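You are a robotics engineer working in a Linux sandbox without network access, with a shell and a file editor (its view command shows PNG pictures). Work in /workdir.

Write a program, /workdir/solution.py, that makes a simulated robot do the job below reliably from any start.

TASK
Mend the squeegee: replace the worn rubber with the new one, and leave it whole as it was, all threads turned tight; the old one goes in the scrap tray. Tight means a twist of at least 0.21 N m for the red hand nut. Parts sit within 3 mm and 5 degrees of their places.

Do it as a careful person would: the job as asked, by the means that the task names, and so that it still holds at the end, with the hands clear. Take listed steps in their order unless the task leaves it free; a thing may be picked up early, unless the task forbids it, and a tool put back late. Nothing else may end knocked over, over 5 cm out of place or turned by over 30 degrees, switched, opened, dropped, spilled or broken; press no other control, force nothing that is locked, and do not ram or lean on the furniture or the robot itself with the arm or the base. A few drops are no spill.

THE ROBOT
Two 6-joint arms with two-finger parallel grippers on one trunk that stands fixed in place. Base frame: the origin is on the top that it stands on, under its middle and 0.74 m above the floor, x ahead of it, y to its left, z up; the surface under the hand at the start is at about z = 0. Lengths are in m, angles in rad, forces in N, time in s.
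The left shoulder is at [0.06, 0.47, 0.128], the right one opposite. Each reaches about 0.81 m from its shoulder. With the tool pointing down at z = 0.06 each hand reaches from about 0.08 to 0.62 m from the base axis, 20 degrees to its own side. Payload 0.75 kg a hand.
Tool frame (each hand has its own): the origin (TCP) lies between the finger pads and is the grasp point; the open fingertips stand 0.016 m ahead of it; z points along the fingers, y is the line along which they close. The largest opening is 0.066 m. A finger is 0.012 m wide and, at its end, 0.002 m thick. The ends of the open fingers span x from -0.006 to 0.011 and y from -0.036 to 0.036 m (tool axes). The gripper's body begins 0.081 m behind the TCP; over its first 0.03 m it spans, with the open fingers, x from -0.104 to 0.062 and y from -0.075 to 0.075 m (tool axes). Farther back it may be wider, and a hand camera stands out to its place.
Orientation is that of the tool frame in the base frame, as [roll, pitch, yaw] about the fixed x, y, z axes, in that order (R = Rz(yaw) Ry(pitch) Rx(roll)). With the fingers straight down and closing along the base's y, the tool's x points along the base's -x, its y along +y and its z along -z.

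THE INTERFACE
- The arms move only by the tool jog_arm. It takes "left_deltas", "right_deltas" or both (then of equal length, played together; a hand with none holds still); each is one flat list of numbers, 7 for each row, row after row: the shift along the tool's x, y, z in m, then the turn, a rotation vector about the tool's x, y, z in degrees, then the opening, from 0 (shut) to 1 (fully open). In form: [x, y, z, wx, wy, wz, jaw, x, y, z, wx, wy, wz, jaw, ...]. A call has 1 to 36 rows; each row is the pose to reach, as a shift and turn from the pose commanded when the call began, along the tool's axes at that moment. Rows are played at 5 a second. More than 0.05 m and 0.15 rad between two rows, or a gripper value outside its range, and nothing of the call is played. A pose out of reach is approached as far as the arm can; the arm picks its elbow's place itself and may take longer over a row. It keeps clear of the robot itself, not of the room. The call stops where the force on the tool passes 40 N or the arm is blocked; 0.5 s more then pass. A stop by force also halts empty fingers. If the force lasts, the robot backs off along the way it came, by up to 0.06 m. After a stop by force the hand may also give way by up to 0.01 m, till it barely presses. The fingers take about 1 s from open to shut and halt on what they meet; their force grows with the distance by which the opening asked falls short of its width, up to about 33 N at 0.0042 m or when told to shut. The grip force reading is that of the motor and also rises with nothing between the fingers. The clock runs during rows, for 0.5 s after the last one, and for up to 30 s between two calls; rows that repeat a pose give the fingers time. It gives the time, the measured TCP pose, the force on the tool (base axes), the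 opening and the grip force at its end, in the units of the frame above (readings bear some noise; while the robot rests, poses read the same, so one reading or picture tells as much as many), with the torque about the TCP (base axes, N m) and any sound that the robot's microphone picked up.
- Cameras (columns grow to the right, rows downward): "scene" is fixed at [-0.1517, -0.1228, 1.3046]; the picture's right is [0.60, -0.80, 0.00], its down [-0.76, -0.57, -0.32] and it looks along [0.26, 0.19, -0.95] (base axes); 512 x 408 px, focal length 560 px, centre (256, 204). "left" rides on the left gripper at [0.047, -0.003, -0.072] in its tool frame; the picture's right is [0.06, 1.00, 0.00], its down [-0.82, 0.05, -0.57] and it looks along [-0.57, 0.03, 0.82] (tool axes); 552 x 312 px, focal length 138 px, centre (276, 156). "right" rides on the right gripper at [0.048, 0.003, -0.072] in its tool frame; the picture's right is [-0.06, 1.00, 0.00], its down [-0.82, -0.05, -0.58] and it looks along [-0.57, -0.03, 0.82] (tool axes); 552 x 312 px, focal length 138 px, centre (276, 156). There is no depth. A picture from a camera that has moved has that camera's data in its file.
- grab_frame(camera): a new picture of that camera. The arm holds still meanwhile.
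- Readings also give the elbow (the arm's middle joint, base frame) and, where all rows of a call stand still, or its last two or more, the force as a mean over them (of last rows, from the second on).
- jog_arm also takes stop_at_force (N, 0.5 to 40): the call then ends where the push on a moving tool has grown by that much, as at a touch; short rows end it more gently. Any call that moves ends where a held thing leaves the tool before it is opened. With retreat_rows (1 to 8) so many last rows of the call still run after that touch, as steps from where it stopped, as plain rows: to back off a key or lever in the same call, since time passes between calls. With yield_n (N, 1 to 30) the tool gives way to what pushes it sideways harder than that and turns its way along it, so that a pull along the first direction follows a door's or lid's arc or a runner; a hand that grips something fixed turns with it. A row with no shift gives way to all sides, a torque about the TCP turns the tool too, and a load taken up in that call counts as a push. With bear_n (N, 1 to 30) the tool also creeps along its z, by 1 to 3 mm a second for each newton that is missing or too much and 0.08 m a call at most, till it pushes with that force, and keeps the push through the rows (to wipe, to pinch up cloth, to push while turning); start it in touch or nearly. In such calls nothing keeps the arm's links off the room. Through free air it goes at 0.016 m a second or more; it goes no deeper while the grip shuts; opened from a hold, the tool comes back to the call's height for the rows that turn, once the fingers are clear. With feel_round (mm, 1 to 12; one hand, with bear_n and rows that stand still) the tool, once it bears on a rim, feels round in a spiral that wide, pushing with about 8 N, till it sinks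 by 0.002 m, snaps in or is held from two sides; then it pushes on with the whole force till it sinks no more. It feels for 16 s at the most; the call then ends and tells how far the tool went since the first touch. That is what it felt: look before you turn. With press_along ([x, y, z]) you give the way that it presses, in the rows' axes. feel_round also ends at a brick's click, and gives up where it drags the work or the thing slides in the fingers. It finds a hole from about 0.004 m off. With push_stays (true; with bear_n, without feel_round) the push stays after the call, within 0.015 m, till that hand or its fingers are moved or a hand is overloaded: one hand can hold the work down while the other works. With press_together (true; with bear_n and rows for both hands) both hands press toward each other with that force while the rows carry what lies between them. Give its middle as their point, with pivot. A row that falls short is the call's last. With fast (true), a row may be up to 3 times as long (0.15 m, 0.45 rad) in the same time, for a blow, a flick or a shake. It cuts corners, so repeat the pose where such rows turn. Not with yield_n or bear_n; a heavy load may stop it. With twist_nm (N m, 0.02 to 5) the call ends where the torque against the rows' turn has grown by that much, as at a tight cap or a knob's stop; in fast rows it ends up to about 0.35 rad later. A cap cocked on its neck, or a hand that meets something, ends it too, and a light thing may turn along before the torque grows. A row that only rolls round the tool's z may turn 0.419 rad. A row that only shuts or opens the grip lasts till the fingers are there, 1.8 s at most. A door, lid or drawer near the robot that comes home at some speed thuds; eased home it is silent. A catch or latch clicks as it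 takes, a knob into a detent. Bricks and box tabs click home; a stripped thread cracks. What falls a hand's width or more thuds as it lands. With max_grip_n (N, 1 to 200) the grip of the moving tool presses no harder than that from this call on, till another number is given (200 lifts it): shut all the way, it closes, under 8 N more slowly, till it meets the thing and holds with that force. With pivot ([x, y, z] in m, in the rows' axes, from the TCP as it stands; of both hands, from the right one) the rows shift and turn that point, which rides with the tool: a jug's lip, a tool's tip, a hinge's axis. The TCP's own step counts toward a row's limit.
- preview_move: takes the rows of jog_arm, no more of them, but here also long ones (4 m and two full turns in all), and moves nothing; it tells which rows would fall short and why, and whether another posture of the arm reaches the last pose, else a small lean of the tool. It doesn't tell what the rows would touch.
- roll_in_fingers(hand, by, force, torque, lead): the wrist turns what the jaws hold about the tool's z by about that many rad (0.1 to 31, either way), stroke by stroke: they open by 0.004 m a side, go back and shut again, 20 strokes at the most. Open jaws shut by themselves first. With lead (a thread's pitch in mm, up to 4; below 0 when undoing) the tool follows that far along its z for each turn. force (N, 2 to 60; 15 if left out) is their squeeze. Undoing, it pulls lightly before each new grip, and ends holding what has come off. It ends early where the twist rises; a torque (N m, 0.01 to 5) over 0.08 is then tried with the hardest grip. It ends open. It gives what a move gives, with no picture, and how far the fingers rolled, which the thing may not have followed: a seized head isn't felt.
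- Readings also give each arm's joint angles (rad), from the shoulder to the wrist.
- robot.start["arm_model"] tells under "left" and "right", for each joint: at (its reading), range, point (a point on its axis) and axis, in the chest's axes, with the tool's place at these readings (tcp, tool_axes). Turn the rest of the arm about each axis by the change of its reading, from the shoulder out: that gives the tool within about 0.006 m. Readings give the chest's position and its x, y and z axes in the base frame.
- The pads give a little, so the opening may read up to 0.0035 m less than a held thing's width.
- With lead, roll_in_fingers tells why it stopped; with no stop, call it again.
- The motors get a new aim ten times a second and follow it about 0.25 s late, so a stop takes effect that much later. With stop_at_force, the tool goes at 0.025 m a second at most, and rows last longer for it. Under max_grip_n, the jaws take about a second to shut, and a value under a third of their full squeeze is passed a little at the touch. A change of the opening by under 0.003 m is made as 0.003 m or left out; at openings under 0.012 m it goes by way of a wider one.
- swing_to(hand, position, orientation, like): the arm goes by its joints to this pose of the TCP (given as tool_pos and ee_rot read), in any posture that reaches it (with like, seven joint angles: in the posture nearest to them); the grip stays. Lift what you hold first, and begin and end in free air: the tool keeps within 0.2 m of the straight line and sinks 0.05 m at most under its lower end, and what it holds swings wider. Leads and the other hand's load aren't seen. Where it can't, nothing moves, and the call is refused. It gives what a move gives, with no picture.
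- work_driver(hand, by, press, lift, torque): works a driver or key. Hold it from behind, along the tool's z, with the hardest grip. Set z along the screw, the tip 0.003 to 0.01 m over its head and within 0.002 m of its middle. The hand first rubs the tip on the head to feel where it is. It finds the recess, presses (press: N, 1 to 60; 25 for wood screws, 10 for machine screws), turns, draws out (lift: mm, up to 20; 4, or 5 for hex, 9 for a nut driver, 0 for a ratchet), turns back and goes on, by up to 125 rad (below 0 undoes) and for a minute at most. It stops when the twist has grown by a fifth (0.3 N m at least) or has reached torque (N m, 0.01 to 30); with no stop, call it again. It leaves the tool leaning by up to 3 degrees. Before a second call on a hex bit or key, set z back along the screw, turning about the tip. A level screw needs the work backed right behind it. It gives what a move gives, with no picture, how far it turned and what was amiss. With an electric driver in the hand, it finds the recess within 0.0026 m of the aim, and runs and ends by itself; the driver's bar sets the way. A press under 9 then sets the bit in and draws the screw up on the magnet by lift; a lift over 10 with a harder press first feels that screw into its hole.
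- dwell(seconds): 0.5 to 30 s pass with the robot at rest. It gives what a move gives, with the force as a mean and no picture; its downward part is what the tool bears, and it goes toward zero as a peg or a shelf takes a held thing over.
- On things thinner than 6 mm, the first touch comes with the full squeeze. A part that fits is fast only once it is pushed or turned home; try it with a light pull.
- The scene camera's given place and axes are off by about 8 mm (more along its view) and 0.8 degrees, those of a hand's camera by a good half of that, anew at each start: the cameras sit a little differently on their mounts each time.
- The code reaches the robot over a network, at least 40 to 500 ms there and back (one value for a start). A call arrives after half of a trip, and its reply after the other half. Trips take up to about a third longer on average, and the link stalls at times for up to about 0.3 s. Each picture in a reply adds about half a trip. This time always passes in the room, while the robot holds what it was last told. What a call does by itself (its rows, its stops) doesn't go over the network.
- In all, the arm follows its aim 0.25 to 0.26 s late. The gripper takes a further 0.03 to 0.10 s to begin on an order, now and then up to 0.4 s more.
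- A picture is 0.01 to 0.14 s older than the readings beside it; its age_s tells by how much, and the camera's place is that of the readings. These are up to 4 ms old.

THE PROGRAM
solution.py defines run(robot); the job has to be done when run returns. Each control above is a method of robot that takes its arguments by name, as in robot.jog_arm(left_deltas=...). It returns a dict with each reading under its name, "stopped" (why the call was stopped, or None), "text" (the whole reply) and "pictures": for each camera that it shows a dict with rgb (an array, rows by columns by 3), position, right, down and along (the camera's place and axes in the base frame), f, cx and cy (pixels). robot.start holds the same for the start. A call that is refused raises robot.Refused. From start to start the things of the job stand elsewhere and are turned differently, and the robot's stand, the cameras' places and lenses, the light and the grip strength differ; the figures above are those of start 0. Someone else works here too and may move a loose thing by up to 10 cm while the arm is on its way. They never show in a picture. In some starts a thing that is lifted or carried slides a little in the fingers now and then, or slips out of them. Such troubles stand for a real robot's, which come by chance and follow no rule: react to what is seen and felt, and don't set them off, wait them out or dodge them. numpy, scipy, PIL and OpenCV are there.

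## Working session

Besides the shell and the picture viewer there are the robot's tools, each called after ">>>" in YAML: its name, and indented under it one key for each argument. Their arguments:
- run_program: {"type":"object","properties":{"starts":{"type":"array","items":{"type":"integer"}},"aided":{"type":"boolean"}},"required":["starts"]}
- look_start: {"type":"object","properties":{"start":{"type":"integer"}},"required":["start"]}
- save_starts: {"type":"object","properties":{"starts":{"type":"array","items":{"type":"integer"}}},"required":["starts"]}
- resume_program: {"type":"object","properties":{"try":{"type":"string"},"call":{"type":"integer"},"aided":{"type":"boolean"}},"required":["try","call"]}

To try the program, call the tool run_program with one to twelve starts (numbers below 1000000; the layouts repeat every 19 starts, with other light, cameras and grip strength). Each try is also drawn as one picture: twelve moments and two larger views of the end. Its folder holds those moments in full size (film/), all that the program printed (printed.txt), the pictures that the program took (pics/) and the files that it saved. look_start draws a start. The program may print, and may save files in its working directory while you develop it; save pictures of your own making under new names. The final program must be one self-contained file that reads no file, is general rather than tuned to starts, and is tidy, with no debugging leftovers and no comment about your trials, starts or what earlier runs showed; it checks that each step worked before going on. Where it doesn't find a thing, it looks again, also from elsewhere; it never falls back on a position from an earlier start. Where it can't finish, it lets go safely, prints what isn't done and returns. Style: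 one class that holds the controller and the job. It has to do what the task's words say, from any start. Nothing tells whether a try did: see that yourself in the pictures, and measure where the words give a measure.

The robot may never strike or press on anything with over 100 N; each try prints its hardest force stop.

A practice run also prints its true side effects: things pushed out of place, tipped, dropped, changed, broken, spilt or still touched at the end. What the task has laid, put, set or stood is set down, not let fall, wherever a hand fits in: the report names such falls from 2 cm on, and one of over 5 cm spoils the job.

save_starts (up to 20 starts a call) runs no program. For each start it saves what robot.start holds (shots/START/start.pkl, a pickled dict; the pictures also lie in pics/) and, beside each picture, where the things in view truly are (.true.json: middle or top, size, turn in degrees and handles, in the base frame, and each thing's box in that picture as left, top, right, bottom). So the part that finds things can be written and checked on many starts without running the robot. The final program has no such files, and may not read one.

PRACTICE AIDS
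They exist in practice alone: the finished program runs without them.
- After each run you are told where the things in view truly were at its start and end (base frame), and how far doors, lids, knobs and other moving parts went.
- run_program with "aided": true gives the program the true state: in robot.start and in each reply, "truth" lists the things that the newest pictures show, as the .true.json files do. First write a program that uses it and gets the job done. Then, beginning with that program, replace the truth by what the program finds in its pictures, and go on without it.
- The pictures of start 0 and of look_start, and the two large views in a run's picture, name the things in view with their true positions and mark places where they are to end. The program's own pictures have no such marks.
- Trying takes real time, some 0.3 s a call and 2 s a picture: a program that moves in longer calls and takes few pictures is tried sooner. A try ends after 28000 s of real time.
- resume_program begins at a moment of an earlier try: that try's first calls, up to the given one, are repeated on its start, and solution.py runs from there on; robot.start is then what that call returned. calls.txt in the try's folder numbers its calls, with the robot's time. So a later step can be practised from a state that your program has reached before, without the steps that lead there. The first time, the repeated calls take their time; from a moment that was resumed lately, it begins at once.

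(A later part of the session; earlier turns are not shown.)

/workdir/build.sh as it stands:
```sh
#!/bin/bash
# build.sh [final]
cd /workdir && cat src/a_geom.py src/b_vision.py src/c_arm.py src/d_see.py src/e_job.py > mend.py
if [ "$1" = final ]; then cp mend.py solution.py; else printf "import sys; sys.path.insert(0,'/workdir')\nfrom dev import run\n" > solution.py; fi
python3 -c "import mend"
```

>>> run_program:
  starts: [1000,1001,1002,1003,1004,1005,1006,1007,1008,1009,1010,1011]

```text
start 1000: the program ran to its end; ended at 1298 s after 666 calls; force stops 0; side effects: none; picture: runs/041_start1000/film.png
truly, at the start (base frame, m): new rubber middle [0.164, -0.279, 0.005], turned -180.0 degrees; clamp bar middle [0.28, -0.1, 0.035], turned -90.0 degrees; red hand nut middle [0.28, -0.045, 0.049], turned -90.0 degrees; red hand nut middle [0.28, -0.155, 0.049], turned -90.0 degrees; worn rubber middle [0.268, -0.1, 0.025], turned -90.0 degrees; scrap tray top [0.35, 0.194, 0.004], turned -96.0 degrees; squeegee handle middle [0.31, -0.1, 0.032], turned -90.0 degrees; leaflet middle [0.571, -0.05, 0.133], turned -102.0 degrees; scrap tray middle [0.35, 0.194, 0.015], turned -96.0 degrees
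truly, at the end (base frame, m): new rubber middle [0.269, -0.098, 0.024], turned -91.0 degrees; clamp bar middle [0.281, -0.098, 0.035], turned -91.0 degrees; red hand nut middle [0.281, -0.044, 0.049], turned 76.0 degrees; red hand nut middle [0.279, -0.154, 0.049], turned 47.0 degrees; worn rubber middle [0.351, 0.193, 0.009], turned 84.0 degrees; scrap tray top [0.351, 0.193, 0.004], turned -96.0 degrees; scrap tray middle [0.351, 0.193, 0.015], turned -96.0 degrees; squeegee handle middle [0.31, -0.099, 0.032], turned -91.0 degrees
The squeegee is mended.

start 1001: the program ran to its end; ended at 1238 s after 746 calls; force stops 0; side effects: none; picture: runs/041_start1001/film.png
truly, at the start (base frame, m): new rubber middle [0.265, -0.263, 0.005], turned -47.0 degrees; clamp bar middle [0.28, 0.0, 0.035], turned -90.0 degrees; red hand nut middle [0.28, 0.055, 0.049], turned -90.0 degrees; red hand nut middle [0.28, -0.055, 0.049], turned -90.0 degrees; worn rubber middle [0.268, 0.0, 0.025], turned -90.0 degrees; scrap tray top [0.325, 0.341, 0.004], turned -117.0 degrees; squeegee handle middle [0.31, 0.0, 0.032], turned -90.0 degrees; leaflet middle [0.558, -0.124, 0.133], turned -89.0 degrees; scrap tray middle [0.325, 0.341, 0.015], turned -117.0 degrees
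truly, at the end (base frame, m): new rubber middle [0.268, 0.002, 0.024], turned -91.0 degrees; clamp bar middle [0.281, 0.002, 0.035], turned -90.0 degrees; red hand nut middle [0.281, 0.056, 0.049], turned 4.0 degrees; red hand nut middle [0.28, -0.054, 0.049], turned 83.0 degrees; worn rubber middle [0.327, 0.341, 0.009], turned -118.0 degrees; scrap tray top [0.326, 0.341, 0.004], turned -117.0 degrees; scrap tray middle [0.326, 0.341, 0.015], turned -117.0 degrees; leaflet middle [0.558, -0.124, 0.133], turned -89.0 degrees; squeegee handle middle [0.31, 0.001, 0.032], turned -91.0 degrees
scrap worn rubber: the worn rubber slipped out of the fingers
put on clamp bar: the clamp bar slipped out of the fingers
The squeegee is mended.

start 1002: the program ran to its end; ended at 1128 s after 692 calls; force stops 0; side effects: none; picture: runs/041_start1002/film.png
truly, at the start (base frame, m): new rubber middle [0.069, -0.261, 0.005], turned -152.0 degrees; clamp bar middle [0.28, -0.1, 0.035], turned -90.0 degrees; red hand nut middle [0.28, -0.045, 0.049], turned -90.0 degrees; red hand nut middle [0.28, -0.155, 0.049], turned -90.0 degrees; worn rubber middle [0.268, -0.1, 0.025], turned -90.0 degrees; scrap tray top [0.329, 0.204, 0.004], turned -95.0 degrees; squeegee handle middle [0.31, -0.1, 0.032], turned -90.0 degrees; leaflet middle [0.529, -0.081, 0.133], turned -94.0 degrees; scrap tray middle [0.329, 0.204, 0.015], turned -95.0 degrees
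truly, at the end (base frame, m): new rubber middle [0.269, -0.099, 0.024], turned -90.0 degrees; clamp bar middle [0.281, -0.099, 0.035], turned -91.0 degrees; red hand nut middle [0.281, -0.045, 0.049], turned 80.0 degrees; red hand nut middle [0.28, -0.155, 0.049], turned 102.0 degrees; worn rubber middle [0.33, 0.2, 0.009], turned 85.0 degrees; scrap tray top [0.327, 0.202, 0.004], turned -95.0 degrees; scrap tray middle [0.327, 0.202, 0.015], turned -95.0 degrees; squeegee handle middle [0.31, -0.1, 0.032], turned -90.0 degrees; leaflet middle [0.529, -0.081, 0.133], turned -94.0 degrees
scrap worn rubber: the worn rubber cannot be made out in the fingers
The squeegee is mended.

start 1003: the program ran to its end; ended at 1062 s after 650 calls; force stops 0; side effects: none; picture: runs/041_start1003/film.png
truly, at the start (base frame, m): new rubber middle [0.394, -0.336, 0.005], turned -22.0 degrees; clamp bar middle [0.28, 0.0, 0.035], turned -90.0 degrees; red hand nut middle [0.28, 0.055, 0.049], turned -90.0 degrees; red hand nut middle [0.28, -0.055, 0.049], turned -90.0 degrees; worn rubber middle [0.268, 0.0, 0.025], turned -90.0 degrees; scrap tray top [0.257, 0.283, 0.004], turned -72.0 degrees; squeegee handle middle [0.31, 0.0, 0.032], turned -90.0 degrees; leaflet middle [0.538, 0.103, 0.133], turned -70.0 degrees; scrap tray middle [0.257, 0.283, 0.015], turned -72.0 degrees
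truly, at the end (base frame, m): new rubber middle [0.268, 0.0, 0.024], turned -91.0 degrees; clamp bar middle [0.28, 0.0, 0.035], turned -91.0 degrees; red hand nut middle [0.281, 0.055, 0.049], turned 8.0 degrees; red hand nut middle [0.28, -0.055, 0.049], turned 89.0 degrees; worn rubber middle [0.258, 0.282, 0.009], turned -72.0 degrees; scrap tray top [0.258, 0.283, 0.004], turned -72.0 degrees; scrap tray middle [0.258, 0.283, 0.015], turned -72.0 degrees; leaflet middle [0.538, 0.103, 0.133], turned -70.0 degrees; squeegee handle middle [0.31, -0.001, 0.032], turned -91.0 degrees
The squeegee is mended.

start 1004: the program ran to its end; ended at 1255 s after 647 calls; force stops 0; side effects: none; picture: runs/041_start1004/film.png
truly, at the start (base frame, m): new rubber middle [0.223, -0.274, 0.005], turned -132.0 degrees; clamp bar middle [0.23, 0.05, 0.035], turned -90.0 degrees; red hand nut middle [0.23, 0.105, 0.049], turned -90.0 degrees; red hand nut middle [0.23, -0.005, 0.049], turned -90.0 degrees; worn rubber middle [0.218, 0.05, 0.025], turned -90.0 degrees; scrap tray top [0.253, 0.386, 0.004], turned -116.0 degrees; leaflet middle [0.503, -0.042, 0.133], turned -106.0 degrees; squeegee handle middle [0.26, 0.05, 0.032], turned -90.0 degrees; scrap tray middle [0.253, 0.386, 0.015], turned -116.0 degrees
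truly, at the end (base frame, m): new rubber middle [0.219, 0.05, 0.024], turned -90.0 degrees; clamp bar middle [0.231, 0.049, 0.035], turned -90.0 degrees; red hand nut middle [0.23, 0.105, 0.049], turned -13.0 degrees; red hand nut middle [0.231, -0.005, 0.049], turned 120.0 degrees; worn rubber middle [0.252, 0.387, 0.009], turned 64.0 degrees; scrap tray top [0.253, 0.386, 0.004], turned -116.0 degrees; scrap tray middle [0.253, 0.386, 0.015], turned -116.0 degrees; squeegee handle middle [0.26, 0.05, 0.032], turned -90.0 degrees; leaflet middle [0.503, -0.042, 0.133], turned -106.0 degrees; blue ink tub middle [0.68, -0.41, 0.04], turned -78.0 degrees; yellow ink tub middle [0.65, -0.54, 0.04], turned -110.0 degrees
The squeegee is mended.

start 1005: the program ran to its end; ended at 1167 s after 768 calls; force stops 0; side effects: none; picture: runs/041_start1005/film.png
truly, at the start (base frame, m): new rubber middle [0.36, -0.32, 0.005], turned -8.0 degrees; clamp bar middle [0.23, -0.05, 0.035], turned -90.0 degrees; red hand nut middle [0.23, 0.005, 0.049], turned -90.0 degrees; red hand nut middle [0.23, -0.105, 0.049], turned -90.0 degrees; worn rubber middle [0.218, -0.05, 0.025], turned -90.0 degrees; scrap tray top [0.266, 0.261, 0.004], turned -84.0 degrees; leaflet middle [0.528, 0.029, 0.133], turned -88.0 degrees; squeegee handle middle [0.26, -0.05, 0.032], turned -90.0 degrees; scrap tray middle [0.266, 0.261, 0.015], turned -84.0 degrees
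truly, at the end (base frame, m): new rubber middle [0.219, -0.048, 0.024], turned -90.0 degrees; clamp bar middle [0.231, -0.049, 0.035], turned -91.0 degrees; red hand nut middle [0.231, 0.006, 0.049], turned -32.0 degrees; red hand nut middle [0.23, -0.104, 0.049], turned 147.0 degrees; worn rubber middle [0.269, 0.263, 0.009], turned 97.0 degrees; scrap tray top [0.268, 0.261, 0.004], turned -84.0 degrees; scrap tray middle [0.268, 0.261, 0.015], turned -84.0 degrees; squeegee handle middle [0.26, -0.049, 0.032], turned -90.0 degrees
take off clamp bar: the clamp bar slipped out of the fingers
scrap worn rubber: the fingers met something beside the worn rubber
scrap worn rubber: the worn rubber slipped out of the fingers
The squeegee is mended.

start 1006: the program ran to its end; ended at 1153 s after 695 calls; force stops 0; side effects: none; picture: runs/041_start1006/film.png
truly, at the start (base frame, m): new rubber middle [0.18, -0.298, 0.005], turned -119.0 degrees; clamp bar middle [0.28, 0.0, 0.035], turned -90.0 degrees; red hand nut middle [0.28, 0.055, 0.049], turned -90.0 degrees; red hand nut middle [0.28, -0.055, 0.049], turned -90.0 degrees; worn rubber middle [0.268, 0.0, 0.025], turned -90.0 degrees; scrap tray top [0.262, 0.316, 0.004], turned -112.0 degrees; squeegee handle middle [0.31, 0.0, 0.032], turned -90.0 degrees; leaflet middle [0.588, -0.031, 0.133], turned -105.0 degrees; scrap tray middle [0.262, 0.316, 0.015], turned -112.0 degrees
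truly, at the end (base frame, m): new rubber middle [0.269, 0.002, 0.024], turned -91.0 degrees; clamp bar middle [0.281, 0.002, 0.035], turned -91.0 degrees; red hand nut middle [0.281, 0.056, 0.049], turned -104.0 degrees; red hand nut middle [0.28, -0.054, 0.049], turned 72.0 degrees; worn rubber middle [0.261, 0.317, 0.009], turned -113.0 degrees; scrap tray top [0.262, 0.317, 0.004], turned -112.0 degrees; scrap tray middle [0.262, 0.317, 0.015], turned -112.0 degrees; squeegee handle middle [0.31, 0.001, 0.032], turned -91.0 degrees
The squeegee is mended.

start 1007: the program ran to its end; ended at 1165 s after 653 calls; force stops 0; side effects: none; picture: runs/041_start1007/film.png
truly, at the start (base frame, m): new rubber middle [0.221, -0.138, 0.005], turned -168.0 degrees; clamp bar middle [0.23, 0.1, 0.035], turned -90.0 degrees; red hand nut middle [0.23, 0.155, 0.049], turned -90.0 degrees; red hand nut middle [0.23, 0.045, 0.049], turned -90.0 degrees; worn rubber middle [0.218, 0.1, 0.025], turned -90.0 degrees; scrap tray top [0.238, 0.424, 0.004], turned -93.0 degrees; yellow ink tub middle [0.65, -0.49, 0.04], turned -110.0 degrees; blue ink tub middle [0.68, -0.36, 0.04], turned -78.0 degrees; scrap tray middle [0.238, 0.424, 0.015], turned -93.0 degrees; squeegee handle middle [0.26, 0.1, 0.032], turned -90.0 degrees
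truly, at the end (base frame, m): new rubber middle [0.218, 0.102, 0.024], turned -91.0 degrees; clamp bar middle [0.231, 0.102, 0.035], turned -91.0 degrees; red hand nut middle [0.23, 0.156, 0.049], turned 1.0 degrees; red hand nut middle [0.23, 0.046, 0.049], turned -23.0 degrees; worn rubber middle [0.241, 0.425, 0.009], turned -93.0 degrees; scrap tray top [0.238, 0.425, 0.004], turned -93.0 degrees; scrap tray middle [0.238, 0.425, 0.015], turned -93.0 degrees; squeegee handle middle [0.26, 0.101, 0.032], turned -90.0 degrees; yellow ink tub middle [0.65, -0.49, 0.04], turned -110.0 degrees
The squeegee is mended.

start 1008: the program ran to its end; ended at 986 s after 653 calls; force stops 0; side effects: none; picture: runs/041_start1008/film.png
truly, at the start (base frame, m): new rubber middle [0.157, -0.292, 0.005], turned -34.0 degrees; clamp bar middle [0.23, -0.05, 0.035], turned -90.0 degrees; red hand nut middle [0.23, 0.005, 0.049], turned -90.0 degrees; red hand nut middle [0.23, -0.105, 0.049], turned -90.0 degrees; worn rubber middle [0.218, -0.05, 0.025], turned -90.0 degrees; scrap tray top [0.243, 0.225, 0.004], turned -84.0 degrees; squeegee handle middle [0.26, -0.05, 0.032], turned -90.0 degrees; leaflet middle [0.508, -0.135, 0.133], turned -100.0 degrees; scrap tray middle [0.243, 0.225, 0.015], turned -84.0 degrees
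truly, at the end (base frame, m): new rubber middle [0.219, -0.049, 0.024], turned -90.0 degrees; clamp bar middle [0.23, -0.049, 0.035], turned -90.0 degrees; red hand nut middle [0.231, 0.005, 0.049], turned -135.0 degrees; red hand nut middle [0.23, -0.105, 0.049], turned 95.0 degrees; worn rubber middle [0.243, 0.225, 0.009], turned -84.0 degrees; scrap tray top [0.243, 0.225, 0.004], turned -84.0 degrees; scrap tray middle [0.243, 0.225, 0.015], turned -84.0 degrees; leaflet middle [0.508, -0.135, 0.133], turned -100.0 degrees; squeegee handle middle [0.26, -0.05, 0.032], turned -90.0 degrees
The squeegee is mended.

start 1009: the program ran to its end; ended at 1128 s after 679 calls; force stops 0; side effects: none; picture: runs/041_start1009/film.png
truly, at the start (base frame, m): new rubber middle [0.106, -0.129, 0.005], turned -21.0 degrees; clamp bar middle [0.28, 0.1, 0.035], turned -90.0 degrees; red hand nut middle [0.28, 0.155, 0.049], turned -90.0 degrees; red hand nut middle [0.28, 0.045, 0.049], turned -90.0 degrees; worn rubber middle [0.268, 0.1, 0.025], turned -90.0 degrees; scrap tray top [0.299, 0.376, 0.004], turned -89.0 degrees; squeegee handle middle [0.31, 0.1, 0.032], turned -90.0 degrees; scrap tray middle [0.299, 0.376, 0.015], turned -89.0 degrees; leaflet middle [0.596, 0.042, 0.133], turned -98.0 degrees
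truly, at the end (base frame, m): new rubber middle [0.269, 0.1, 0.024], turned -90.0 degrees; clamp bar middle [0.281, 0.099, 0.035], turned -90.0 degrees; red hand nut middle [0.28, 0.154, 0.049], turned -44.0 degrees; red hand nut middle [0.281, 0.044, 0.049], turned -24.0 degrees; worn rubber middle [0.299, 0.375, 0.009], turned -88.0 degrees; scrap tray top [0.299, 0.376, 0.004], turned -89.0 degrees; scrap tray middle [0.299, 0.376, 0.015], turned -89.0 degrees; squeegee handle middle [0.31, 0.099, 0.032], turned -90.0 degrees
The squeegee is mended.

start 1010: the program ran to its end; ended at 1256 s after 626 calls; force stops 0; side effects: none; picture: runs/041_start1010/film.png
truly, at the start (base frame, m): new rubber middle [0.13, -0.181, 0.005], turned 111.0 degrees; clamp bar middle [0.23, -0.05, 0.035], turned -90.0 degrees; red hand nut middle [0.23, 0.005, 0.049], turned -90.0 degrees; red hand nut middle [0.23, -0.105, 0.049], turned -90.0 degrees; worn rubber middle [0.218, -0.05, 0.025], turned -90.0 degrees; scrap tray top [0.212, 0.279, 0.004], turned -104.0 degrees; leaflet middle [0.532, -0.008, 0.133], turned -87.0 degrees; squeegee handle middle [0.26, -0.05, 0.032], turned -90.0 degrees; scrap tray middle [0.212, 0.279, 0.015], turned -104.0 degrees
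truly, at the end (base frame, m): new rubber middle [0.219, -0.05, 0.024], turned -90.0 degrees; clamp bar middle [0.23, -0.05, 0.035], turned -91.0 degrees; red hand nut middle [0.231, 0.005, 0.049], turned -139.0 degrees; red hand nut middle [0.23, -0.105, 0.049], turned 76.0 degrees; worn rubber middle [0.212, 0.278, 0.009], turned -104.0 degrees; scrap tray top [0.212, 0.278, 0.004], turned -104.0 degrees; scrap tray middle [0.212, 0.278, 0.015], turned -104.0 degrees; squeegee handle middle [0.26, -0.051, 0.032], turned -90.0 degrees
put on new rubber: the new rubber slipped out of the fingers
The squeegee is mended.

start 1011: the program ran to its end; ended at 1161 s after 696 calls; force stops 0; side effects: none; picture: runs/041_start1011/film.png
truly, at the start (base frame, m): new rubber middle [0.144, -0.197, 0.005], turned 130.0 degrees; clamp bar middle [0.28, 0.0, 0.035], turned -90.0 degrees; red hand nut middle [0.28, 0.055, 0.049], turned -90.0 degrees; red hand nut middle [0.28, -0.055, 0.049], turned -90.0 degrees; worn rubber middle [0.268, 0.0, 0.025], turned -90.0 degrees; scrap tray top [0.313, 0.307, 0.004], turned -65.0 degrees; squeegee handle middle [0.31, 0.0, 0.032], turned -90.0 degrees; scrap tray middle [0.313, 0.307, 0.015], turned -65.0 degrees; leaflet middle [0.613, 0.049, 0.133], turned -99.0 degrees
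truly, at the end (base frame, m): new rubber middle [0.269, 0.002, 0.024], turned -91.0 degrees; clamp bar middle [0.28, 0.001, 0.035], turned -91.0 degrees; red hand nut middle [0.281, 0.056, 0.049], turned -23.0 degrees; red hand nut middle [0.279, -0.054, 0.049], turned 51.0 degrees; worn rubber middle [0.314, 0.306, 0.009], turned -65.0 degrees; scrap tray top [0.313, 0.307, 0.004], turned -65.0 degrees; scrap tray middle [0.313, 0.307, 0.015], turned -65.0 degrees; squeegee handle middle [0.31, 0.001, 0.032], turned -91.0 degrees
put on new rubber: the new rubber slipped out of the fingers
The squeegee is mended.
```

```bash
cd /workdir && cmp solution.py mend.py && echo same && ls runs/041_start1002 runs/041_start1002/film && cat runs/041_start1002/printed.txt && ls runs/041_start1002/pics | wc -l && sed -n 1,5p runs/041_start1002/calls.txt
```

```text
same
runs/041_start1002:
calls.txt
film
film.png
pics
printed.txt
solution.py

runs/041_start1002/film:
00_0s.png
01_37s.png
02_77s.png
03_138s.png
04_200s.png
05_280s.png
06_390s.png
07_539s.png
08_702s.png
09_867s.png
10_1013s.png
11_1128s.png
scrap worn rubber: the worn rubber cannot be made out in the fingers
The squeegee is mended.
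286
1 1.6 s jog_arm
2 2.9 s jog_arm
3 6.0 s jog_arm
4 6.2 s grab_frame
5 9.3 s jog_arm
```

View /workdir/runs/041_start1002/film.png

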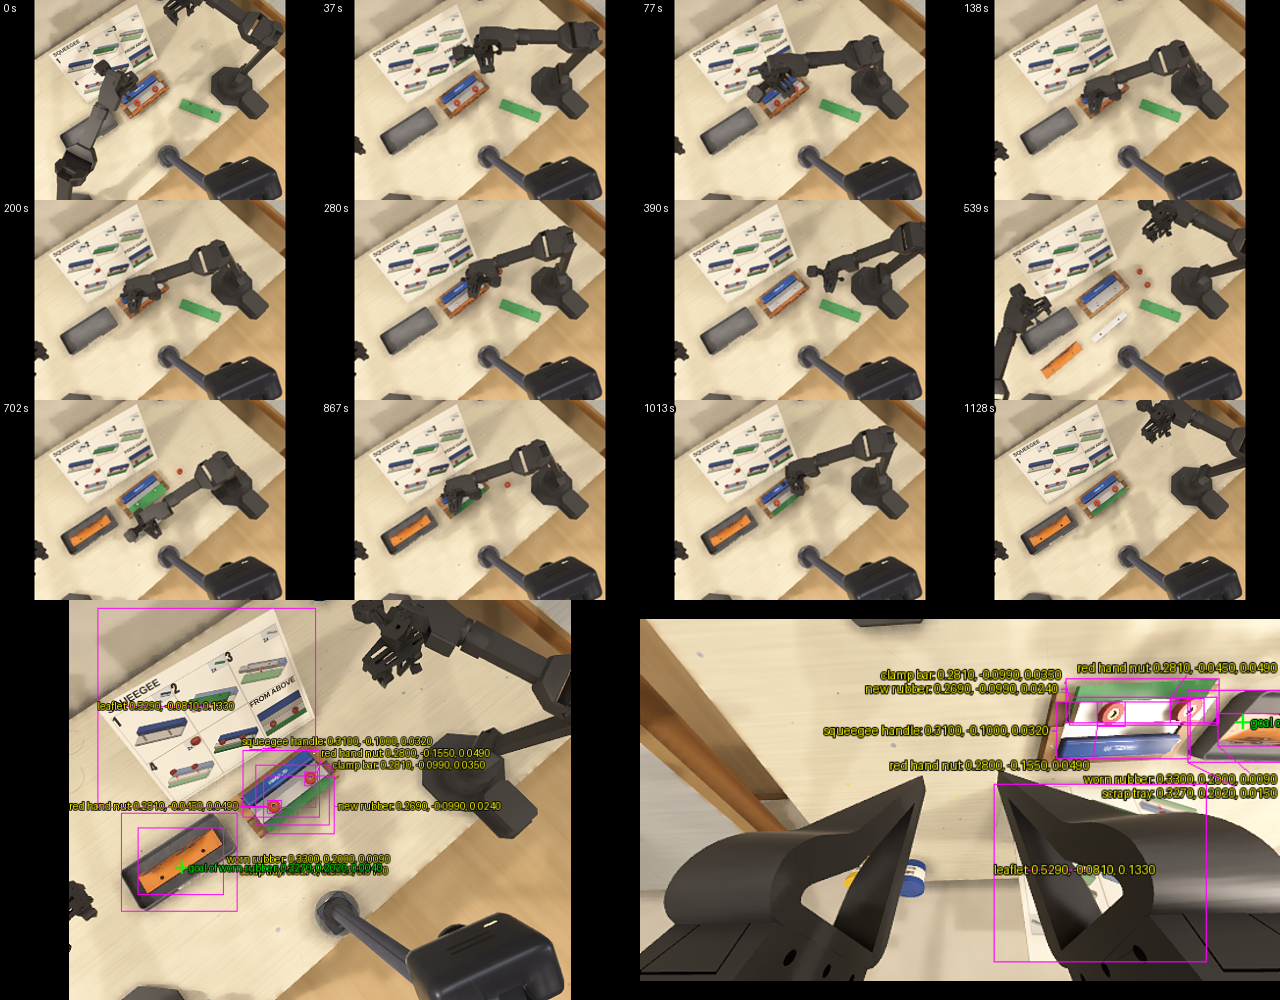

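View /workdir/runs/041_start1005/film.png

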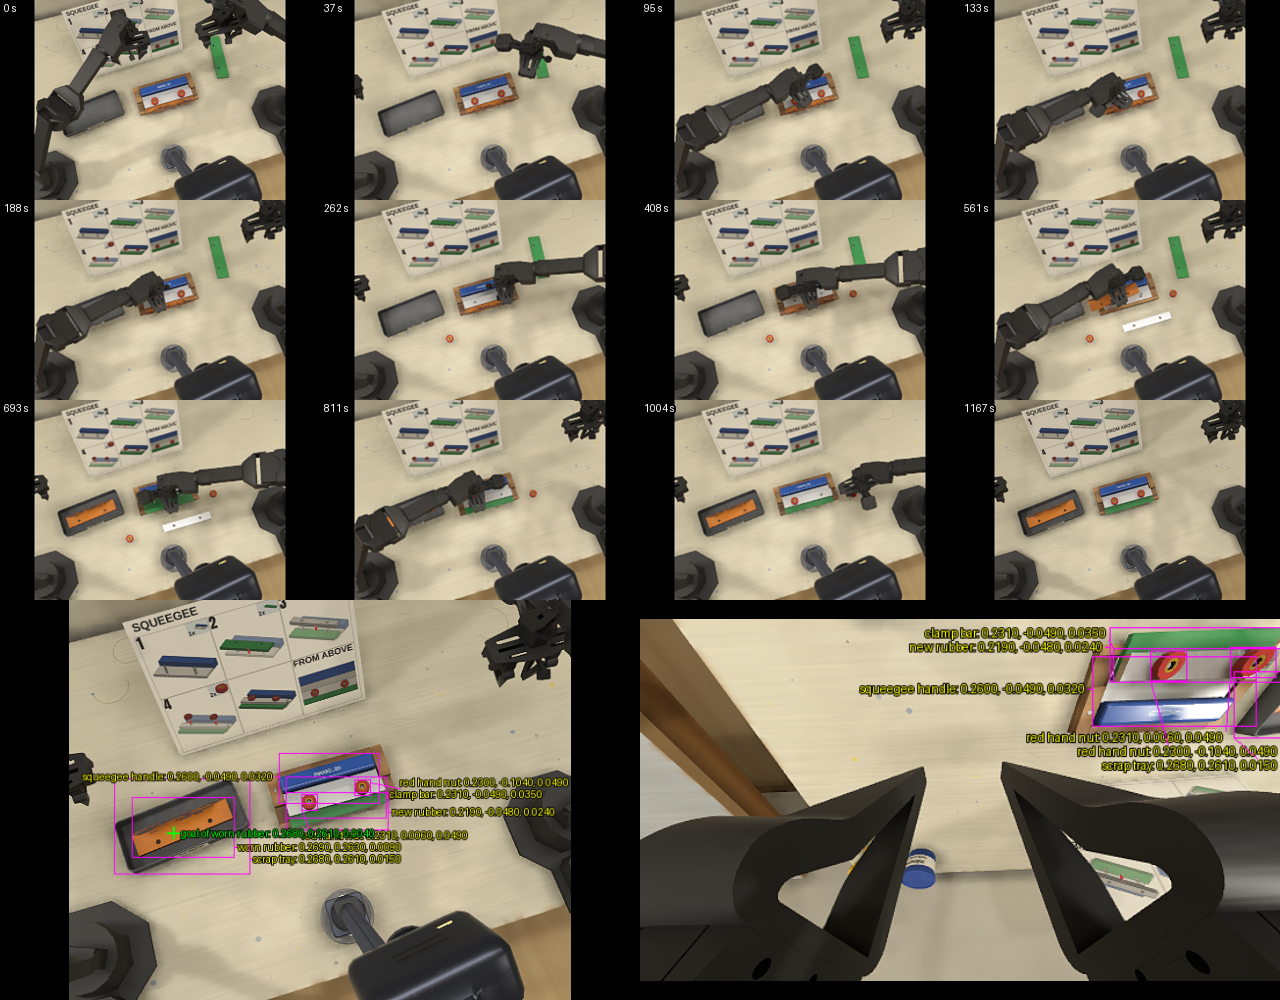

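```bash
cd /workdir && awk '$2>440 && $2<540 && $4=="grab_frame"' runs/041_start1002/calls.txt | tr '\n' ';'; ls runs/041_start1002/pics | grep png | sed -n 60,90p | tr '\n' ' '; cat runs/041_start1002/pics/$(ls runs/041_start1002/pics | grep json | sed -n 70p)
```

```text
261 447.2 s grab_frame;265 457.8 s grab_frame;270 463.2 s grab_frame;276 469.2 s grab_frame;278 472.2 s grab_frame;281 475.2 s grab_frame;284 478.3 s grab_frame;287 481.3 s grab_frame;290 484.3 s grab_frame;293 487.2 s grab_frame;295 491.6 s grab_frame;325 539.1 s grab_frame;243_right.png 246_right.png 249_right.png 251_right.png 261_right.png 265_right.png 270_right.png 273_right.png 276_right.png 279_right.png 282_right.png 285_right.png 287_right.png 289_right.png 301_left.png 306_left.png 311_left.png 317_left.png 319_left.png 322_left.png 325_left.png 328_left.png 332_left.png 335_left.png 337_left.png 369_left.png 371_left.png 373_left.png 376_left.png 379_left.png 386_left.png {"position": [0.2715, -0.1405, 0.146], "right": [-0.9972, 0.0755, -0.0014], "down": [0.0591, 0.7922, 0.6073], "along": [0.047, 0.6055, -0.7945], "f": 138.3, "cx": 276.0, "cy": 156.0, "age_s": 0.026}
```

```bash
cd /workdir && python3 - <<'E'
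import cv2,numpy as np,glob
fs=sorted(glob.glob('runs/041_start1002/pics/*.png'))
i=[k for k,f in enumerate(fs) if '337_left' in f][0]
ims=[cv2.imread(f) for f in fs[i-5:i+1]]
for im,f in zip(ims,fs[i-5:i+1]): cv2.putText(im,f.split('/')[-1],(5,300),0,.6,(255,0,255),1)
cv2.imwrite('tmp/v.png',np.vstack([np.hstack(ims[k:k+2]) for k in (0,2,4)]))
E
```

```text
(no output)
```

View /workdir/tmp/v.png

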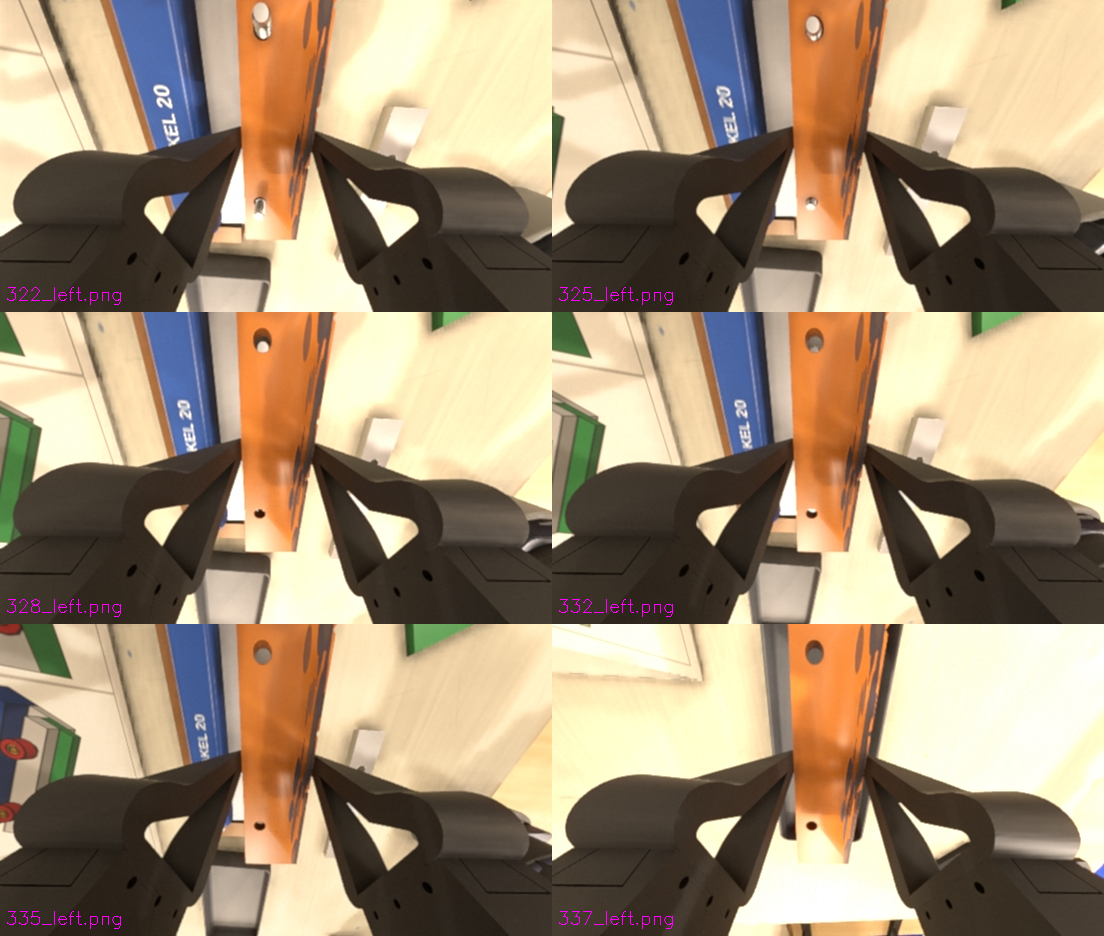

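```bash
cd /workdir && ./build.sh
```

```text
(no output)
```

>>> run_program:
  starts: [1002,312,313,314,315,316,317,318,319,320,321,322]
  aided: true

```text
start 1002: the program ran to its end; ended at 1090 s after 648 calls; force stops 0; side effects: none; picture: runs/042_start1002/film.png
truly, at the start (base frame, m): new rubber middle [0.069, -0.261, 0.005], turned -152.0 degrees; clamp bar middle [0.28, -0.1, 0.035], turned -90.0 degrees; red hand nut middle [0.28, -0.045, 0.049], turned -90.0 degrees; red hand nut middle [0.28, -0.155, 0.049], turned -90.0 degrees; worn rubber middle [0.268, -0.1, 0.025], turned -90.0 degrees; scrap tray top [0.329, 0.204, 0.004], turned -95.0 degrees; squeegee handle middle [0.31, -0.1, 0.032], turned -90.0 degrees; leaflet middle [0.529, -0.081, 0.133], turned -94.0 degrees; scrap tray middle [0.329, 0.204, 0.015], turned -95.0 degrees
truly, at the end (base frame, m): new rubber middle [0.268, -0.098, 0.024], turned -91.0 degrees; clamp bar middle [0.281, -0.098, 0.035], turned -91.0 degrees; red hand nut middle [0.281, -0.044, 0.049], turned 86.0 degrees; red hand nut middle [0.279, -0.154, 0.049], turned 87.0 degrees; worn rubber middle [0.33, 0.204, 0.009], turned 85.0 degrees; scrap tray top [0.33, 0.203, 0.004], turned -95.0 degrees; scrap tray middle [0.33, 0.203, 0.015], turned -95.0 degrees; squeegee handle middle [0.31, -0.099, 0.032], turned -91.0 degrees; leaflet middle [0.529, -0.081, 0.133], turned -94.0 degrees
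The squeegee is mended.
injected {} twists ['0.36', '0.36'] slips 0

start 312: the program crashed; ended at 0 s after 0 calls; force stops 0; side effects: none; picture: runs/042_start312/film.png
truly, at the start (base frame, m): new rubber middle [0.331, -0.478, 0.005], turned 129.0 degrees; clamp bar middle [0.28, -0.1, 0.035], turned -90.0 degrees; red hand nut middle [0.28, -0.045, 0.049], turned -90.0 degrees; red hand nut middle [0.28, -0.155, 0.049], turned -90.0 degrees; worn rubber middle [0.268, -0.1, 0.025], turned -90.0 degrees; scrap tray top [0.376, 0.221, 0.004], turned -96.0 degrees; squeegee handle middle [0.31, -0.1, 0.032], turned -90.0 degrees; scrap tray middle [0.376, 0.221, 0.015], turned -96.0 degrees; leaflet middle [0.601, -0.238, 0.133], turned -109.0 degrees
truly, at the end (base frame, m): new rubber middle [0.331, -0.478, 0.005], turned 129.0 degrees; clamp bar middle [0.28, -0.1, 0.035], turned -90.0 degrees; red hand nut middle [0.28, -0.045, 0.049], turned -90.0 degrees; red hand nut middle [0.28, -0.155, 0.049], turned -90.0 degrees; worn rubber middle [0.268, -0.1, 0.025], turned -90.0 degrees; scrap tray top [0.376, 0.221, 0.004], turned -96.0 degrees; squeegee handle middle [0.31, -0.1, 0.032], turned -90.0 degrees; scrap tray middle [0.376, 0.221, 0.015], turned -96.0 degrees; leaflet middle [0.601, -0.238, 0.133], turned -109.0 degrees
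injected {} twists [] slips 0
Traceback (most recent call last):
  File "/workdir/dev.py", line 106, in run
    try: go() if go else Dev(robot).mend()
                         ~~~^^^^^^^
  File "/workdir/dev.py", line 47, in __init__
    super().__init__(Proxy(robot)); s.k=0; s.log=[]; s.robot.m=s
    ~~~~~~~~~~~~~~~~^^^^^^^^^^^^^^
  File "/workdir/mend.py", line 470, in __init__
    self.observe(self.error_map(self.arm, self.joints())[:3], np.zeros(3), np.eye(3) * .005 ** 2)
                                          ~~~~~~~~~~~^^
  File "/workdir/mend.py", line 514, in joints
    return self.inverse(self.arm, self.read_pose(), self.arm.sense * np.array(self.reading('joint angles'))[JOINTS])
           ~~~~~~~~~~~~^^^^^^^^^^^^^^^^^^^^^^^^^^^^^^^^^^^^^^^^^^^^^^^^^^^^^^^^^^^^^^^^^^^^^^^^^^^^^^^^^^^^^^^^^^^^^
  File "/workdir/mend.py", line 511, in inverse
    raise RuntimeError('a pose is out of reach')
RuntimeError: a pose is out of reach

start 313: the program ran to its end; ended at 1032 s after 607 calls; force stops 0; side effects: none; picture: runs/042_start313/film.png
truly, at the start (base frame, m): new rubber middle [0.361, -0.394, 0.005], turned -21.0 degrees; clamp bar middle [0.28, -0.1, 0.035], turned -90.0 degrees; red hand nut middle [0.28, -0.045, 0.049], turned -90.0 degrees; red hand nut middle [0.28, -0.155, 0.049], turned -90.0 degrees; worn rubber middle [0.268, -0.1, 0.025], turned -90.0 degrees; scrap tray top [0.173, 0.181, 0.004], turned -87.0 degrees; squeegee handle middle [0.31, -0.1, 0.032], turned -90.0 degrees; leaflet middle [0.539, -0.075, 0.133], turned -77.0 degrees; scrap tray middle [0.173, 0.181, 0.015], turned -87.0 degrees
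truly, at the end (base frame, m): new rubber middle [0.268, -0.099, 0.024], turned -90.0 degrees; clamp bar middle [0.28, -0.098, 0.035], turned -90.0 degrees; red hand nut middle [0.28, -0.044, 0.049], turned 68.0 degrees; red hand nut middle [0.28, -0.154, 0.049], turned -63.0 degrees; worn rubber middle [0.172, 0.181, 0.009], turned 93.0 degrees; scrap tray top [0.173, 0.181, 0.004], turned -87.0 degrees; scrap tray middle [0.173, 0.181, 0.015], turned -87.0 degrees; squeegee handle middle [0.31, -0.099, 0.032], turned -90.0 degrees; leaflet middle [0.539, -0.075, 0.133], turned -77.0 degrees
The squeegee is mended.
injected {} twists ['0.43', '0.47'] slips 0

start 314: the program ran to its end; ended at 1017 s after 694 calls; force stops 0; side effects: none; picture: runs/042_start314/film.png
truly, at the start (base frame, m): new rubber middle [0.151, -0.163, 0.005], turned -101.0 degrees; clamp bar middle [0.28, 0.0, 0.035], turned -90.0 degrees; red hand nut middle [0.28, 0.055, 0.049], turned -90.0 degrees; red hand nut middle [0.28, -0.055, 0.049], turned -90.0 degrees; worn rubber middle [0.268, 0.0, 0.025], turned -90.0 degrees; scrap tray top [0.217, 0.304, 0.004], turned -105.0 degrees; squeegee handle middle [0.31, 0.0, 0.032], turned -90.0 degrees; leaflet middle [0.573, 0.03, 0.133], turned -94.0 degrees; scrap tray middle [0.217, 0.304, 0.015], turned -105.0 degrees
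truly, at the end (base frame, m): new rubber middle [0.269, 0.002, 0.024], turned -91.0 degrees; clamp bar middle [0.28, 0.0, 0.035], turned -91.0 degrees; red hand nut middle [0.281, 0.056, 0.049], turned -13.0 degrees; red hand nut middle [0.28, -0.054, 0.049], turned 79.0 degrees; worn rubber middle [0.216, 0.304, 0.009], turned -105.0 degrees; scrap tray top [0.217, 0.304, 0.004], turned -105.0 degrees; scrap tray middle [0.217, 0.304, 0.015], turned -105.0 degrees; squeegee handle middle [0.31, 0.001, 0.032], turned -91.0 degrees
The squeegee is mended.
injected {} twists ['0.43', '0.48'] slips 0

start 315: the program ran to its end; ended at 983 s after 629 calls; force stops 0; side effects: none; picture: runs/042_start315/film.png
truly, at the start (base frame, m): new rubber middle [0.191, -0.219, 0.005], turned -125.0 degrees; clamp bar middle [0.28, 0.1, 0.035], turned -90.0 degrees; red hand nut middle [0.28, 0.155, 0.049], turned -90.0 degrees; red hand nut middle [0.28, 0.045, 0.049], turned -90.0 degrees; worn rubber middle [0.268, 0.1, 0.025], turned -90.0 degrees; scrap tray top [0.322, 0.396, 0.004], turned -76.0 degrees; squeegee handle middle [0.31, 0.1, 0.032], turned -90.0 degrees; leaflet middle [0.578, 0.0, 0.133], turned -75.0 degrees; scrap tray middle [0.322, 0.396, 0.015], turned -76.0 degrees
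truly, at the end (base frame, m): new rubber middle [0.27, 0.1, 0.024], turned -90.0 degrees; clamp bar middle [0.28, 0.099, 0.035], turned -90.0 degrees; red hand nut middle [0.281, 0.155, 0.049], turned -10.0 degrees; red hand nut middle [0.281, 0.045, 0.049], turned -62.0 degrees; worn rubber middle [0.322, 0.396, 0.009], turned -77.0 degrees; scrap tray top [0.322, 0.396, 0.004], turned -76.0 degrees; scrap tray middle [0.322, 0.396, 0.015], turned -76.0 degrees; squeegee handle middle [0.311, 0.099, 0.032], turned -90.0 degrees
The squeegee is mended.
injected {} twists ['0.38', '0.41'] slips 0

start 316: the program ran to its end; ended at 1142 s after 669 calls; force stops 0; side effects: none; picture: runs/042_start316/film.png
truly, at the start (base frame, m): new rubber middle [0.164, -0.279, 0.005], turned -180.0 degrees; clamp bar middle [0.28, -0.1, 0.035], turned -90.0 degrees; red hand nut middle [0.28, -0.045, 0.049], turned -90.0 degrees; red hand nut middle [0.28, -0.155, 0.049], turned -90.0 degrees; worn rubber middle [0.268, -0.1, 0.025], turned -90.0 degrees; scrap tray top [0.35, 0.194, 0.004], turned -96.0 degrees; squeegee handle middle [0.31, -0.1, 0.032], turned -90.0 degrees; scrap tray middle [0.35, 0.194, 0.015], turned -96.0 degrees; leaflet middle [0.571, -0.05, 0.133], turned -102.0 degrees
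truly, at the end (base frame, m): new rubber middle [0.268, -0.1, 0.024], turned -90.0 degrees; clamp bar middle [0.28, -0.1, 0.035], turned -90.0 degrees; red hand nut middle [0.28, -0.046, 0.049], turned 69.0 degrees; red hand nut middle [0.28, -0.156, 0.049], turned 43.0 degrees; worn rubber middle [0.352, 0.192, 0.009], turned 84.0 degrees; scrap tray top [0.351, 0.193, 0.004], turned -96.0 degrees; scrap tray middle [0.351, 0.193, 0.015], turned -96.0 degrees; squeegee handle middle [0.31, -0.101, 0.032], turned -90.0 degrees
The squeegee is mended.
injected {} twists ['0.43', '0.37'] slips 0

start 317: the program ran to its end; ended at 1062 s after 647 calls; force stops 0; side effects: none; picture: runs/042_start317/film.png
truly, at the start (base frame, m): new rubber middle [0.265, -0.263, 0.005], turned -47.0 degrees; clamp bar middle [0.28, 0.0, 0.035], turned -90.0 degrees; red hand nut middle [0.28, 0.055, 0.049], turned -90.0 degrees; red hand nut middle [0.28, -0.055, 0.049], turned -90.0 degrees; worn rubber middle [0.268, 0.0, 0.025], turned -90.0 degrees; scrap tray top [0.325, 0.341, 0.004], turned -117.0 degrees; squeegee handle middle [0.31, 0.0, 0.032], turned -90.0 degrees; scrap tray middle [0.325, 0.341, 0.015], turned -117.0 degrees; leaflet middle [0.558, -0.124, 0.133], turned -89.0 degrees
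truly, at the end (base frame, m): new rubber middle [0.268, 0.001, 0.024], turned -90.0 degrees; clamp bar middle [0.281, 0.002, 0.035], turned -91.0 degrees; red hand nut middle [0.281, 0.056, 0.049], turned -1.0 degrees; red hand nut middle [0.28, -0.054, 0.049], turned 77.0 degrees; worn rubber middle [0.325, 0.342, 0.009], turned 63.0 degrees; scrap tray top [0.325, 0.34, 0.004], turned -117.0 degrees; scrap tray middle [0.325, 0.34, 0.015], turned -117.0 degrees; leaflet middle [0.558, -0.124, 0.133], turned -89.0 degrees; squeegee handle middle [0.31, 0.001, 0.032], turned -91.0 degrees
The squeegee is mended.
injected {} twists ['0.38', '0.42'] slips 0

start 318: the program ran to its end; ended at 1050 s after 648 calls; force stops 0; side effects: none; picture: runs/042_start318/film.png
truly, at the start (base frame, m): new rubber middle [0.069, -0.261, 0.005], turned -152.0 degrees; clamp bar middle [0.28, -0.1, 0.035], turned -90.0 degrees; red hand nut middle [0.28, -0.045, 0.049], turned -90.0 degrees; red hand nut middle [0.28, -0.155, 0.049], turned -90.0 degrees; worn rubber middle [0.268, -0.1, 0.025], turned -90.0 degrees; scrap tray top [0.329, 0.204, 0.004], turned -95.0 degrees; squeegee handle middle [0.31, -0.1, 0.032], turned -90.0 degrees; leaflet middle [0.529, -0.081, 0.133], turned -94.0 degrees; scrap tray middle [0.329, 0.204, 0.015], turned -95.0 degrees
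truly, at the end (base frame, m): new rubber middle [0.268, -0.099, 0.024], turned -90.0 degrees; clamp bar middle [0.28, -0.098, 0.035], turned -91.0 degrees; red hand nut middle [0.28, -0.044, 0.049], turned 102.0 degrees; red hand nut middle [0.279, -0.154, 0.049], turned 75.0 degrees; worn rubber middle [0.329, 0.206, 0.009], turned 85.0 degrees; scrap tray top [0.329, 0.203, 0.004], turned -95.0 degrees; scrap tray middle [0.329, 0.203, 0.015], turned -95.0 degrees; squeegee handle middle [0.31, -0.099, 0.032], turned -91.0 degrees; leaflet middle [0.529, -0.081, 0.133], turned -94.0 degrees
The squeegee is mended.
injected {} twists ['0.43', '0.41'] slips 0

start 319: the program ran to its end; ended at 1027 s after 676 calls; force stops 0; side effects: none; picture: runs/042_start319/film.png
truly, at the start (base frame, m): new rubber middle [0.394, -0.336, 0.005], turned -22.0 degrees; clamp bar middle [0.28, 0.0, 0.035], turned -90.0 degrees; red hand nut middle [0.28, 0.055, 0.049], turned -90.0 degrees; red hand nut middle [0.28, -0.055, 0.049], turned -90.0 degrees; worn rubber middle [0.268, 0.0, 0.025], turned -90.0 degrees; scrap tray top [0.257, 0.283, 0.004], turned -72.0 degrees; squeegee handle middle [0.31, 0.0, 0.032], turned -90.0 degrees; leaflet middle [0.538, 0.103, 0.133], turned -70.0 degrees; scrap tray middle [0.257, 0.283, 0.015], turned -72.0 degrees
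truly, at the end (base frame, m): new rubber middle [0.269, 0.001, 0.024], turned -90.0 degrees; clamp bar middle [0.281, 0.0, 0.035], turned -90.0 degrees; red hand nut middle [0.281, 0.056, 0.049], turned -3.0 degrees; red hand nut middle [0.281, -0.054, 0.049], turned 80.0 degrees; worn rubber middle [0.255, 0.284, 0.009], turned -72.0 degrees; scrap tray top [0.257, 0.283, 0.004], turned -72.0 degrees; scrap tray middle [0.257, 0.283, 0.015], turned -72.0 degrees; leaflet middle [0.538, 0.103, 0.133], turned -70.0 degrees; squeegee handle middle [0.311, 0.001, 0.032], turned -90.0 degrees
The squeegee is mended.
injected {} twists ['0.38', '0.41'] slips 0

start 320: the program ran to its end; ended at 1284 s after 650 calls; force stops 0; side effects: none; picture: runs/042_start320/film.png
truly, at the start (base frame, m): new rubber middle [0.223, -0.274, 0.005], turned -132.0 degrees; clamp bar middle [0.23, 0.05, 0.035], turned -90.0 degrees; red hand nut middle [0.23, 0.105, 0.049], turned -90.0 degrees; red hand nut middle [0.23, -0.005, 0.049], turned -90.0 degrees; worn rubber middle [0.218, 0.05, 0.025], turned -90.0 degrees; scrap tray top [0.253, 0.386, 0.004], turned -116.0 degrees; squeegee handle middle [0.26, 0.05, 0.032], turned -90.0 degrees; leaflet middle [0.503, -0.042, 0.133], turned -106.0 degrees; scrap tray middle [0.253, 0.386, 0.015], turned -116.0 degrees
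truly, at the end (base frame, m): new rubber middle [0.218, 0.052, 0.024], turned -91.0 degrees; clamp bar middle [0.231, 0.05, 0.035], turned -91.0 degrees; red hand nut middle [0.231, 0.106, 0.049], turned 4.0 degrees; red hand nut middle [0.23, -0.004, 0.049], turned 136.0 degrees; worn rubber middle [0.252, 0.388, 0.009], turned 64.0 degrees; scrap tray top [0.253, 0.386, 0.004], turned -116.0 degrees; scrap tray middle [0.253, 0.386, 0.015], turned -116.0 degrees; squeegee handle middle [0.26, 0.051, 0.032], turned -91.0 degrees; leaflet middle [0.503, -0.042, 0.133], turned -106.0 degrees; blue ink tub middle [0.68, -0.41, 0.04], turned -78.0 degrees; yellow ink tub middle [0.65, -0.54, 0.04], turned -110.0 degrees
The squeegee is mended.
injected {} twists ['0.40', '0.43'] slips 0

start 321: the program ran to its end; ended at 1212 s after 666 calls; force stops 0; side effects: none; picture: runs/042_start321/film.png
truly, at the start (base frame, m): new rubber middle [0.36, -0.32, 0.005], turned -8.0 degrees; clamp bar middle [0.23, -0.05, 0.035], turned -90.0 degrees; red hand nut middle [0.23, 0.005, 0.049], turned -90.0 degrees; red hand nut middle [0.23, -0.105, 0.049], turned -90.0 degrees; worn rubber middle [0.218, -0.05, 0.025], turned -90.0 degrees; scrap tray top [0.266, 0.261, 0.004], turned -84.0 degrees; leaflet middle [0.528, 0.029, 0.133], turned -88.0 degrees; squeegee handle middle [0.26, -0.05, 0.032], turned -90.0 degrees; scrap tray middle [0.266, 0.261, 0.015], turned -84.0 degrees
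truly, at the end (base frame, m): new rubber middle [0.219, -0.048, 0.024], turned -90.0 degrees; clamp bar middle [0.23, -0.048, 0.035], turned -90.0 degrees; red hand nut middle [0.23, 0.006, 0.049], turned -37.0 degrees; red hand nut middle [0.23, -0.104, 0.049], turned 135.0 degrees; worn rubber middle [0.266, 0.26, 0.009], turned -84.0 degrees; scrap tray top [0.266, 0.261, 0.004], turned -84.0 degrees; scrap tray middle [0.266, 0.261, 0.015], turned -84.0 degrees; squeegee handle middle [0.26, -0.049, 0.032], turned -90.0 degrees
The squeegee is mended.
injected {} twists ['0.44', '0.41'] slips 0

start 322: the program ran to its end; ended at 1126 s after 673 calls; force stops 0; side effects: none; picture: runs/042_start322/film.png
truly, at the start (base frame, m): new rubber middle [0.18, -0.298, 0.005], turned -119.0 degrees; clamp bar middle [0.28, 0.0, 0.035], turned -90.0 degrees; red hand nut middle [0.28, 0.055, 0.049], turned -90.0 degrees; red hand nut middle [0.28, -0.055, 0.049], turned -90.0 degrees; worn rubber middle [0.268, 0.0, 0.025], turned -90.0 degrees; scrap tray top [0.262, 0.316, 0.004], turned -112.0 degrees; squeegee handle middle [0.31, 0.0, 0.032], turned -90.0 degrees; leaflet middle [0.588, -0.031, 0.133], turned -105.0 degrees; scrap tray middle [0.262, 0.316, 0.015], turned -112.0 degrees
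truly, at the end (base frame, m): new rubber middle [0.269, 0.002, 0.024], turned -90.0 degrees; clamp bar middle [0.28, 0.002, 0.035], turned -91.0 degrees; red hand nut middle [0.28, 0.056, 0.049], turned -85.0 degrees; red hand nut middle [0.28, -0.054, 0.049], turned 80.0 degrees; worn rubber middle [0.263, 0.316, 0.009], turned -113.0 degrees; scrap tray top [0.264, 0.315, 0.004], turned -113.0 degrees; scrap tray middle [0.264, 0.315, 0.015], turned -113.0 degrees; squeegee handle middle [0.31, 0.001, 0.032], turned -90.0 degrees
The squeegee is mended.
injected {} twists ['0.41', '0.40'] slips 0
```

>>> save_starts:
  starts: [312,331,350,369,388,407,426,445,400,401,402,403,404,405,406,408,409,410,411,412]

```text
shots/312: start.pkl, pics/000_scene.true.json, pics/000_right.true.json, pics/000_left.true.json
shots/331: start.pkl, pics/000_scene.true.json, pics/000_right.true.json, pics/000_left.true.json
shots/350: start.pkl, pics/000_scene.true.json, pics/000_right.true.json, pics/000_left.true.json
shots/369: start.pkl, pics/000_scene.true.json, pics/000_right.true.json, pics/000_left.true.json
shots/388: start.pkl, pics/000_scene.true.json, pics/000_right.true.json, pics/000_left.true.json
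shots/407: start.pkl, pics/000_scene.true.json, pics/000_right.true.json, pics/000_left.true.json
shots/426: start.pkl, pics/000_scene.true.json, pics/000_right.true.json, pics/000_left.true.json
shots/445: start.pkl, pics/000_scene.true.json, pics/000_right.true.json, pics/000_left.true.json
shots/400: start.pkl, pics/000_scene.true.json, pics/000_right.true.json, pics/000_left.true.json
shots/401: start.pkl, pics/000_scene.true.json, pics/000_right.true.json, pics/000_left.true.json
shots/402: start.pkl, pics/000_scene.true.json, pics/000_right.true.json, pics/000_left.true.json
shots/403: start.pkl, pics/000_scene.true.json, pics/000_right.true.json, pics/000_left.true.json
shots/404: start.pkl, pics/000_scene.true.json, pics/000_right.true.json, pics/000_left.true.json
shots/405: start.pkl, pics/000_scene.true.json, pics/000_right.true.json, pics/000_left.true.json
shots/406: start.pkl, pics/000_scene.true.json, pics/000_right.true.json, pics/000_left.true.json
shots/408: start.pkl, pics/000_scene.true.json, pics/000_right.true.json, pics/000_left.true.json
shots/409: start.pkl, pics/000_scene.true.json, pics/000_right.true.json, pics/000_left.true.json
shots/410: start.pkl, pics/000_scene.true.json, pics/000_right.true.json, pics/000_left.true.json
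shots/411: start.pkl, pics/000_scene.true.json, pics/000_right.true.json, pics/000_left.true.json
shots/412: start.pkl, pics/000_scene.true.json, pics/000_right.true.json, pics/000_left.true.json
```

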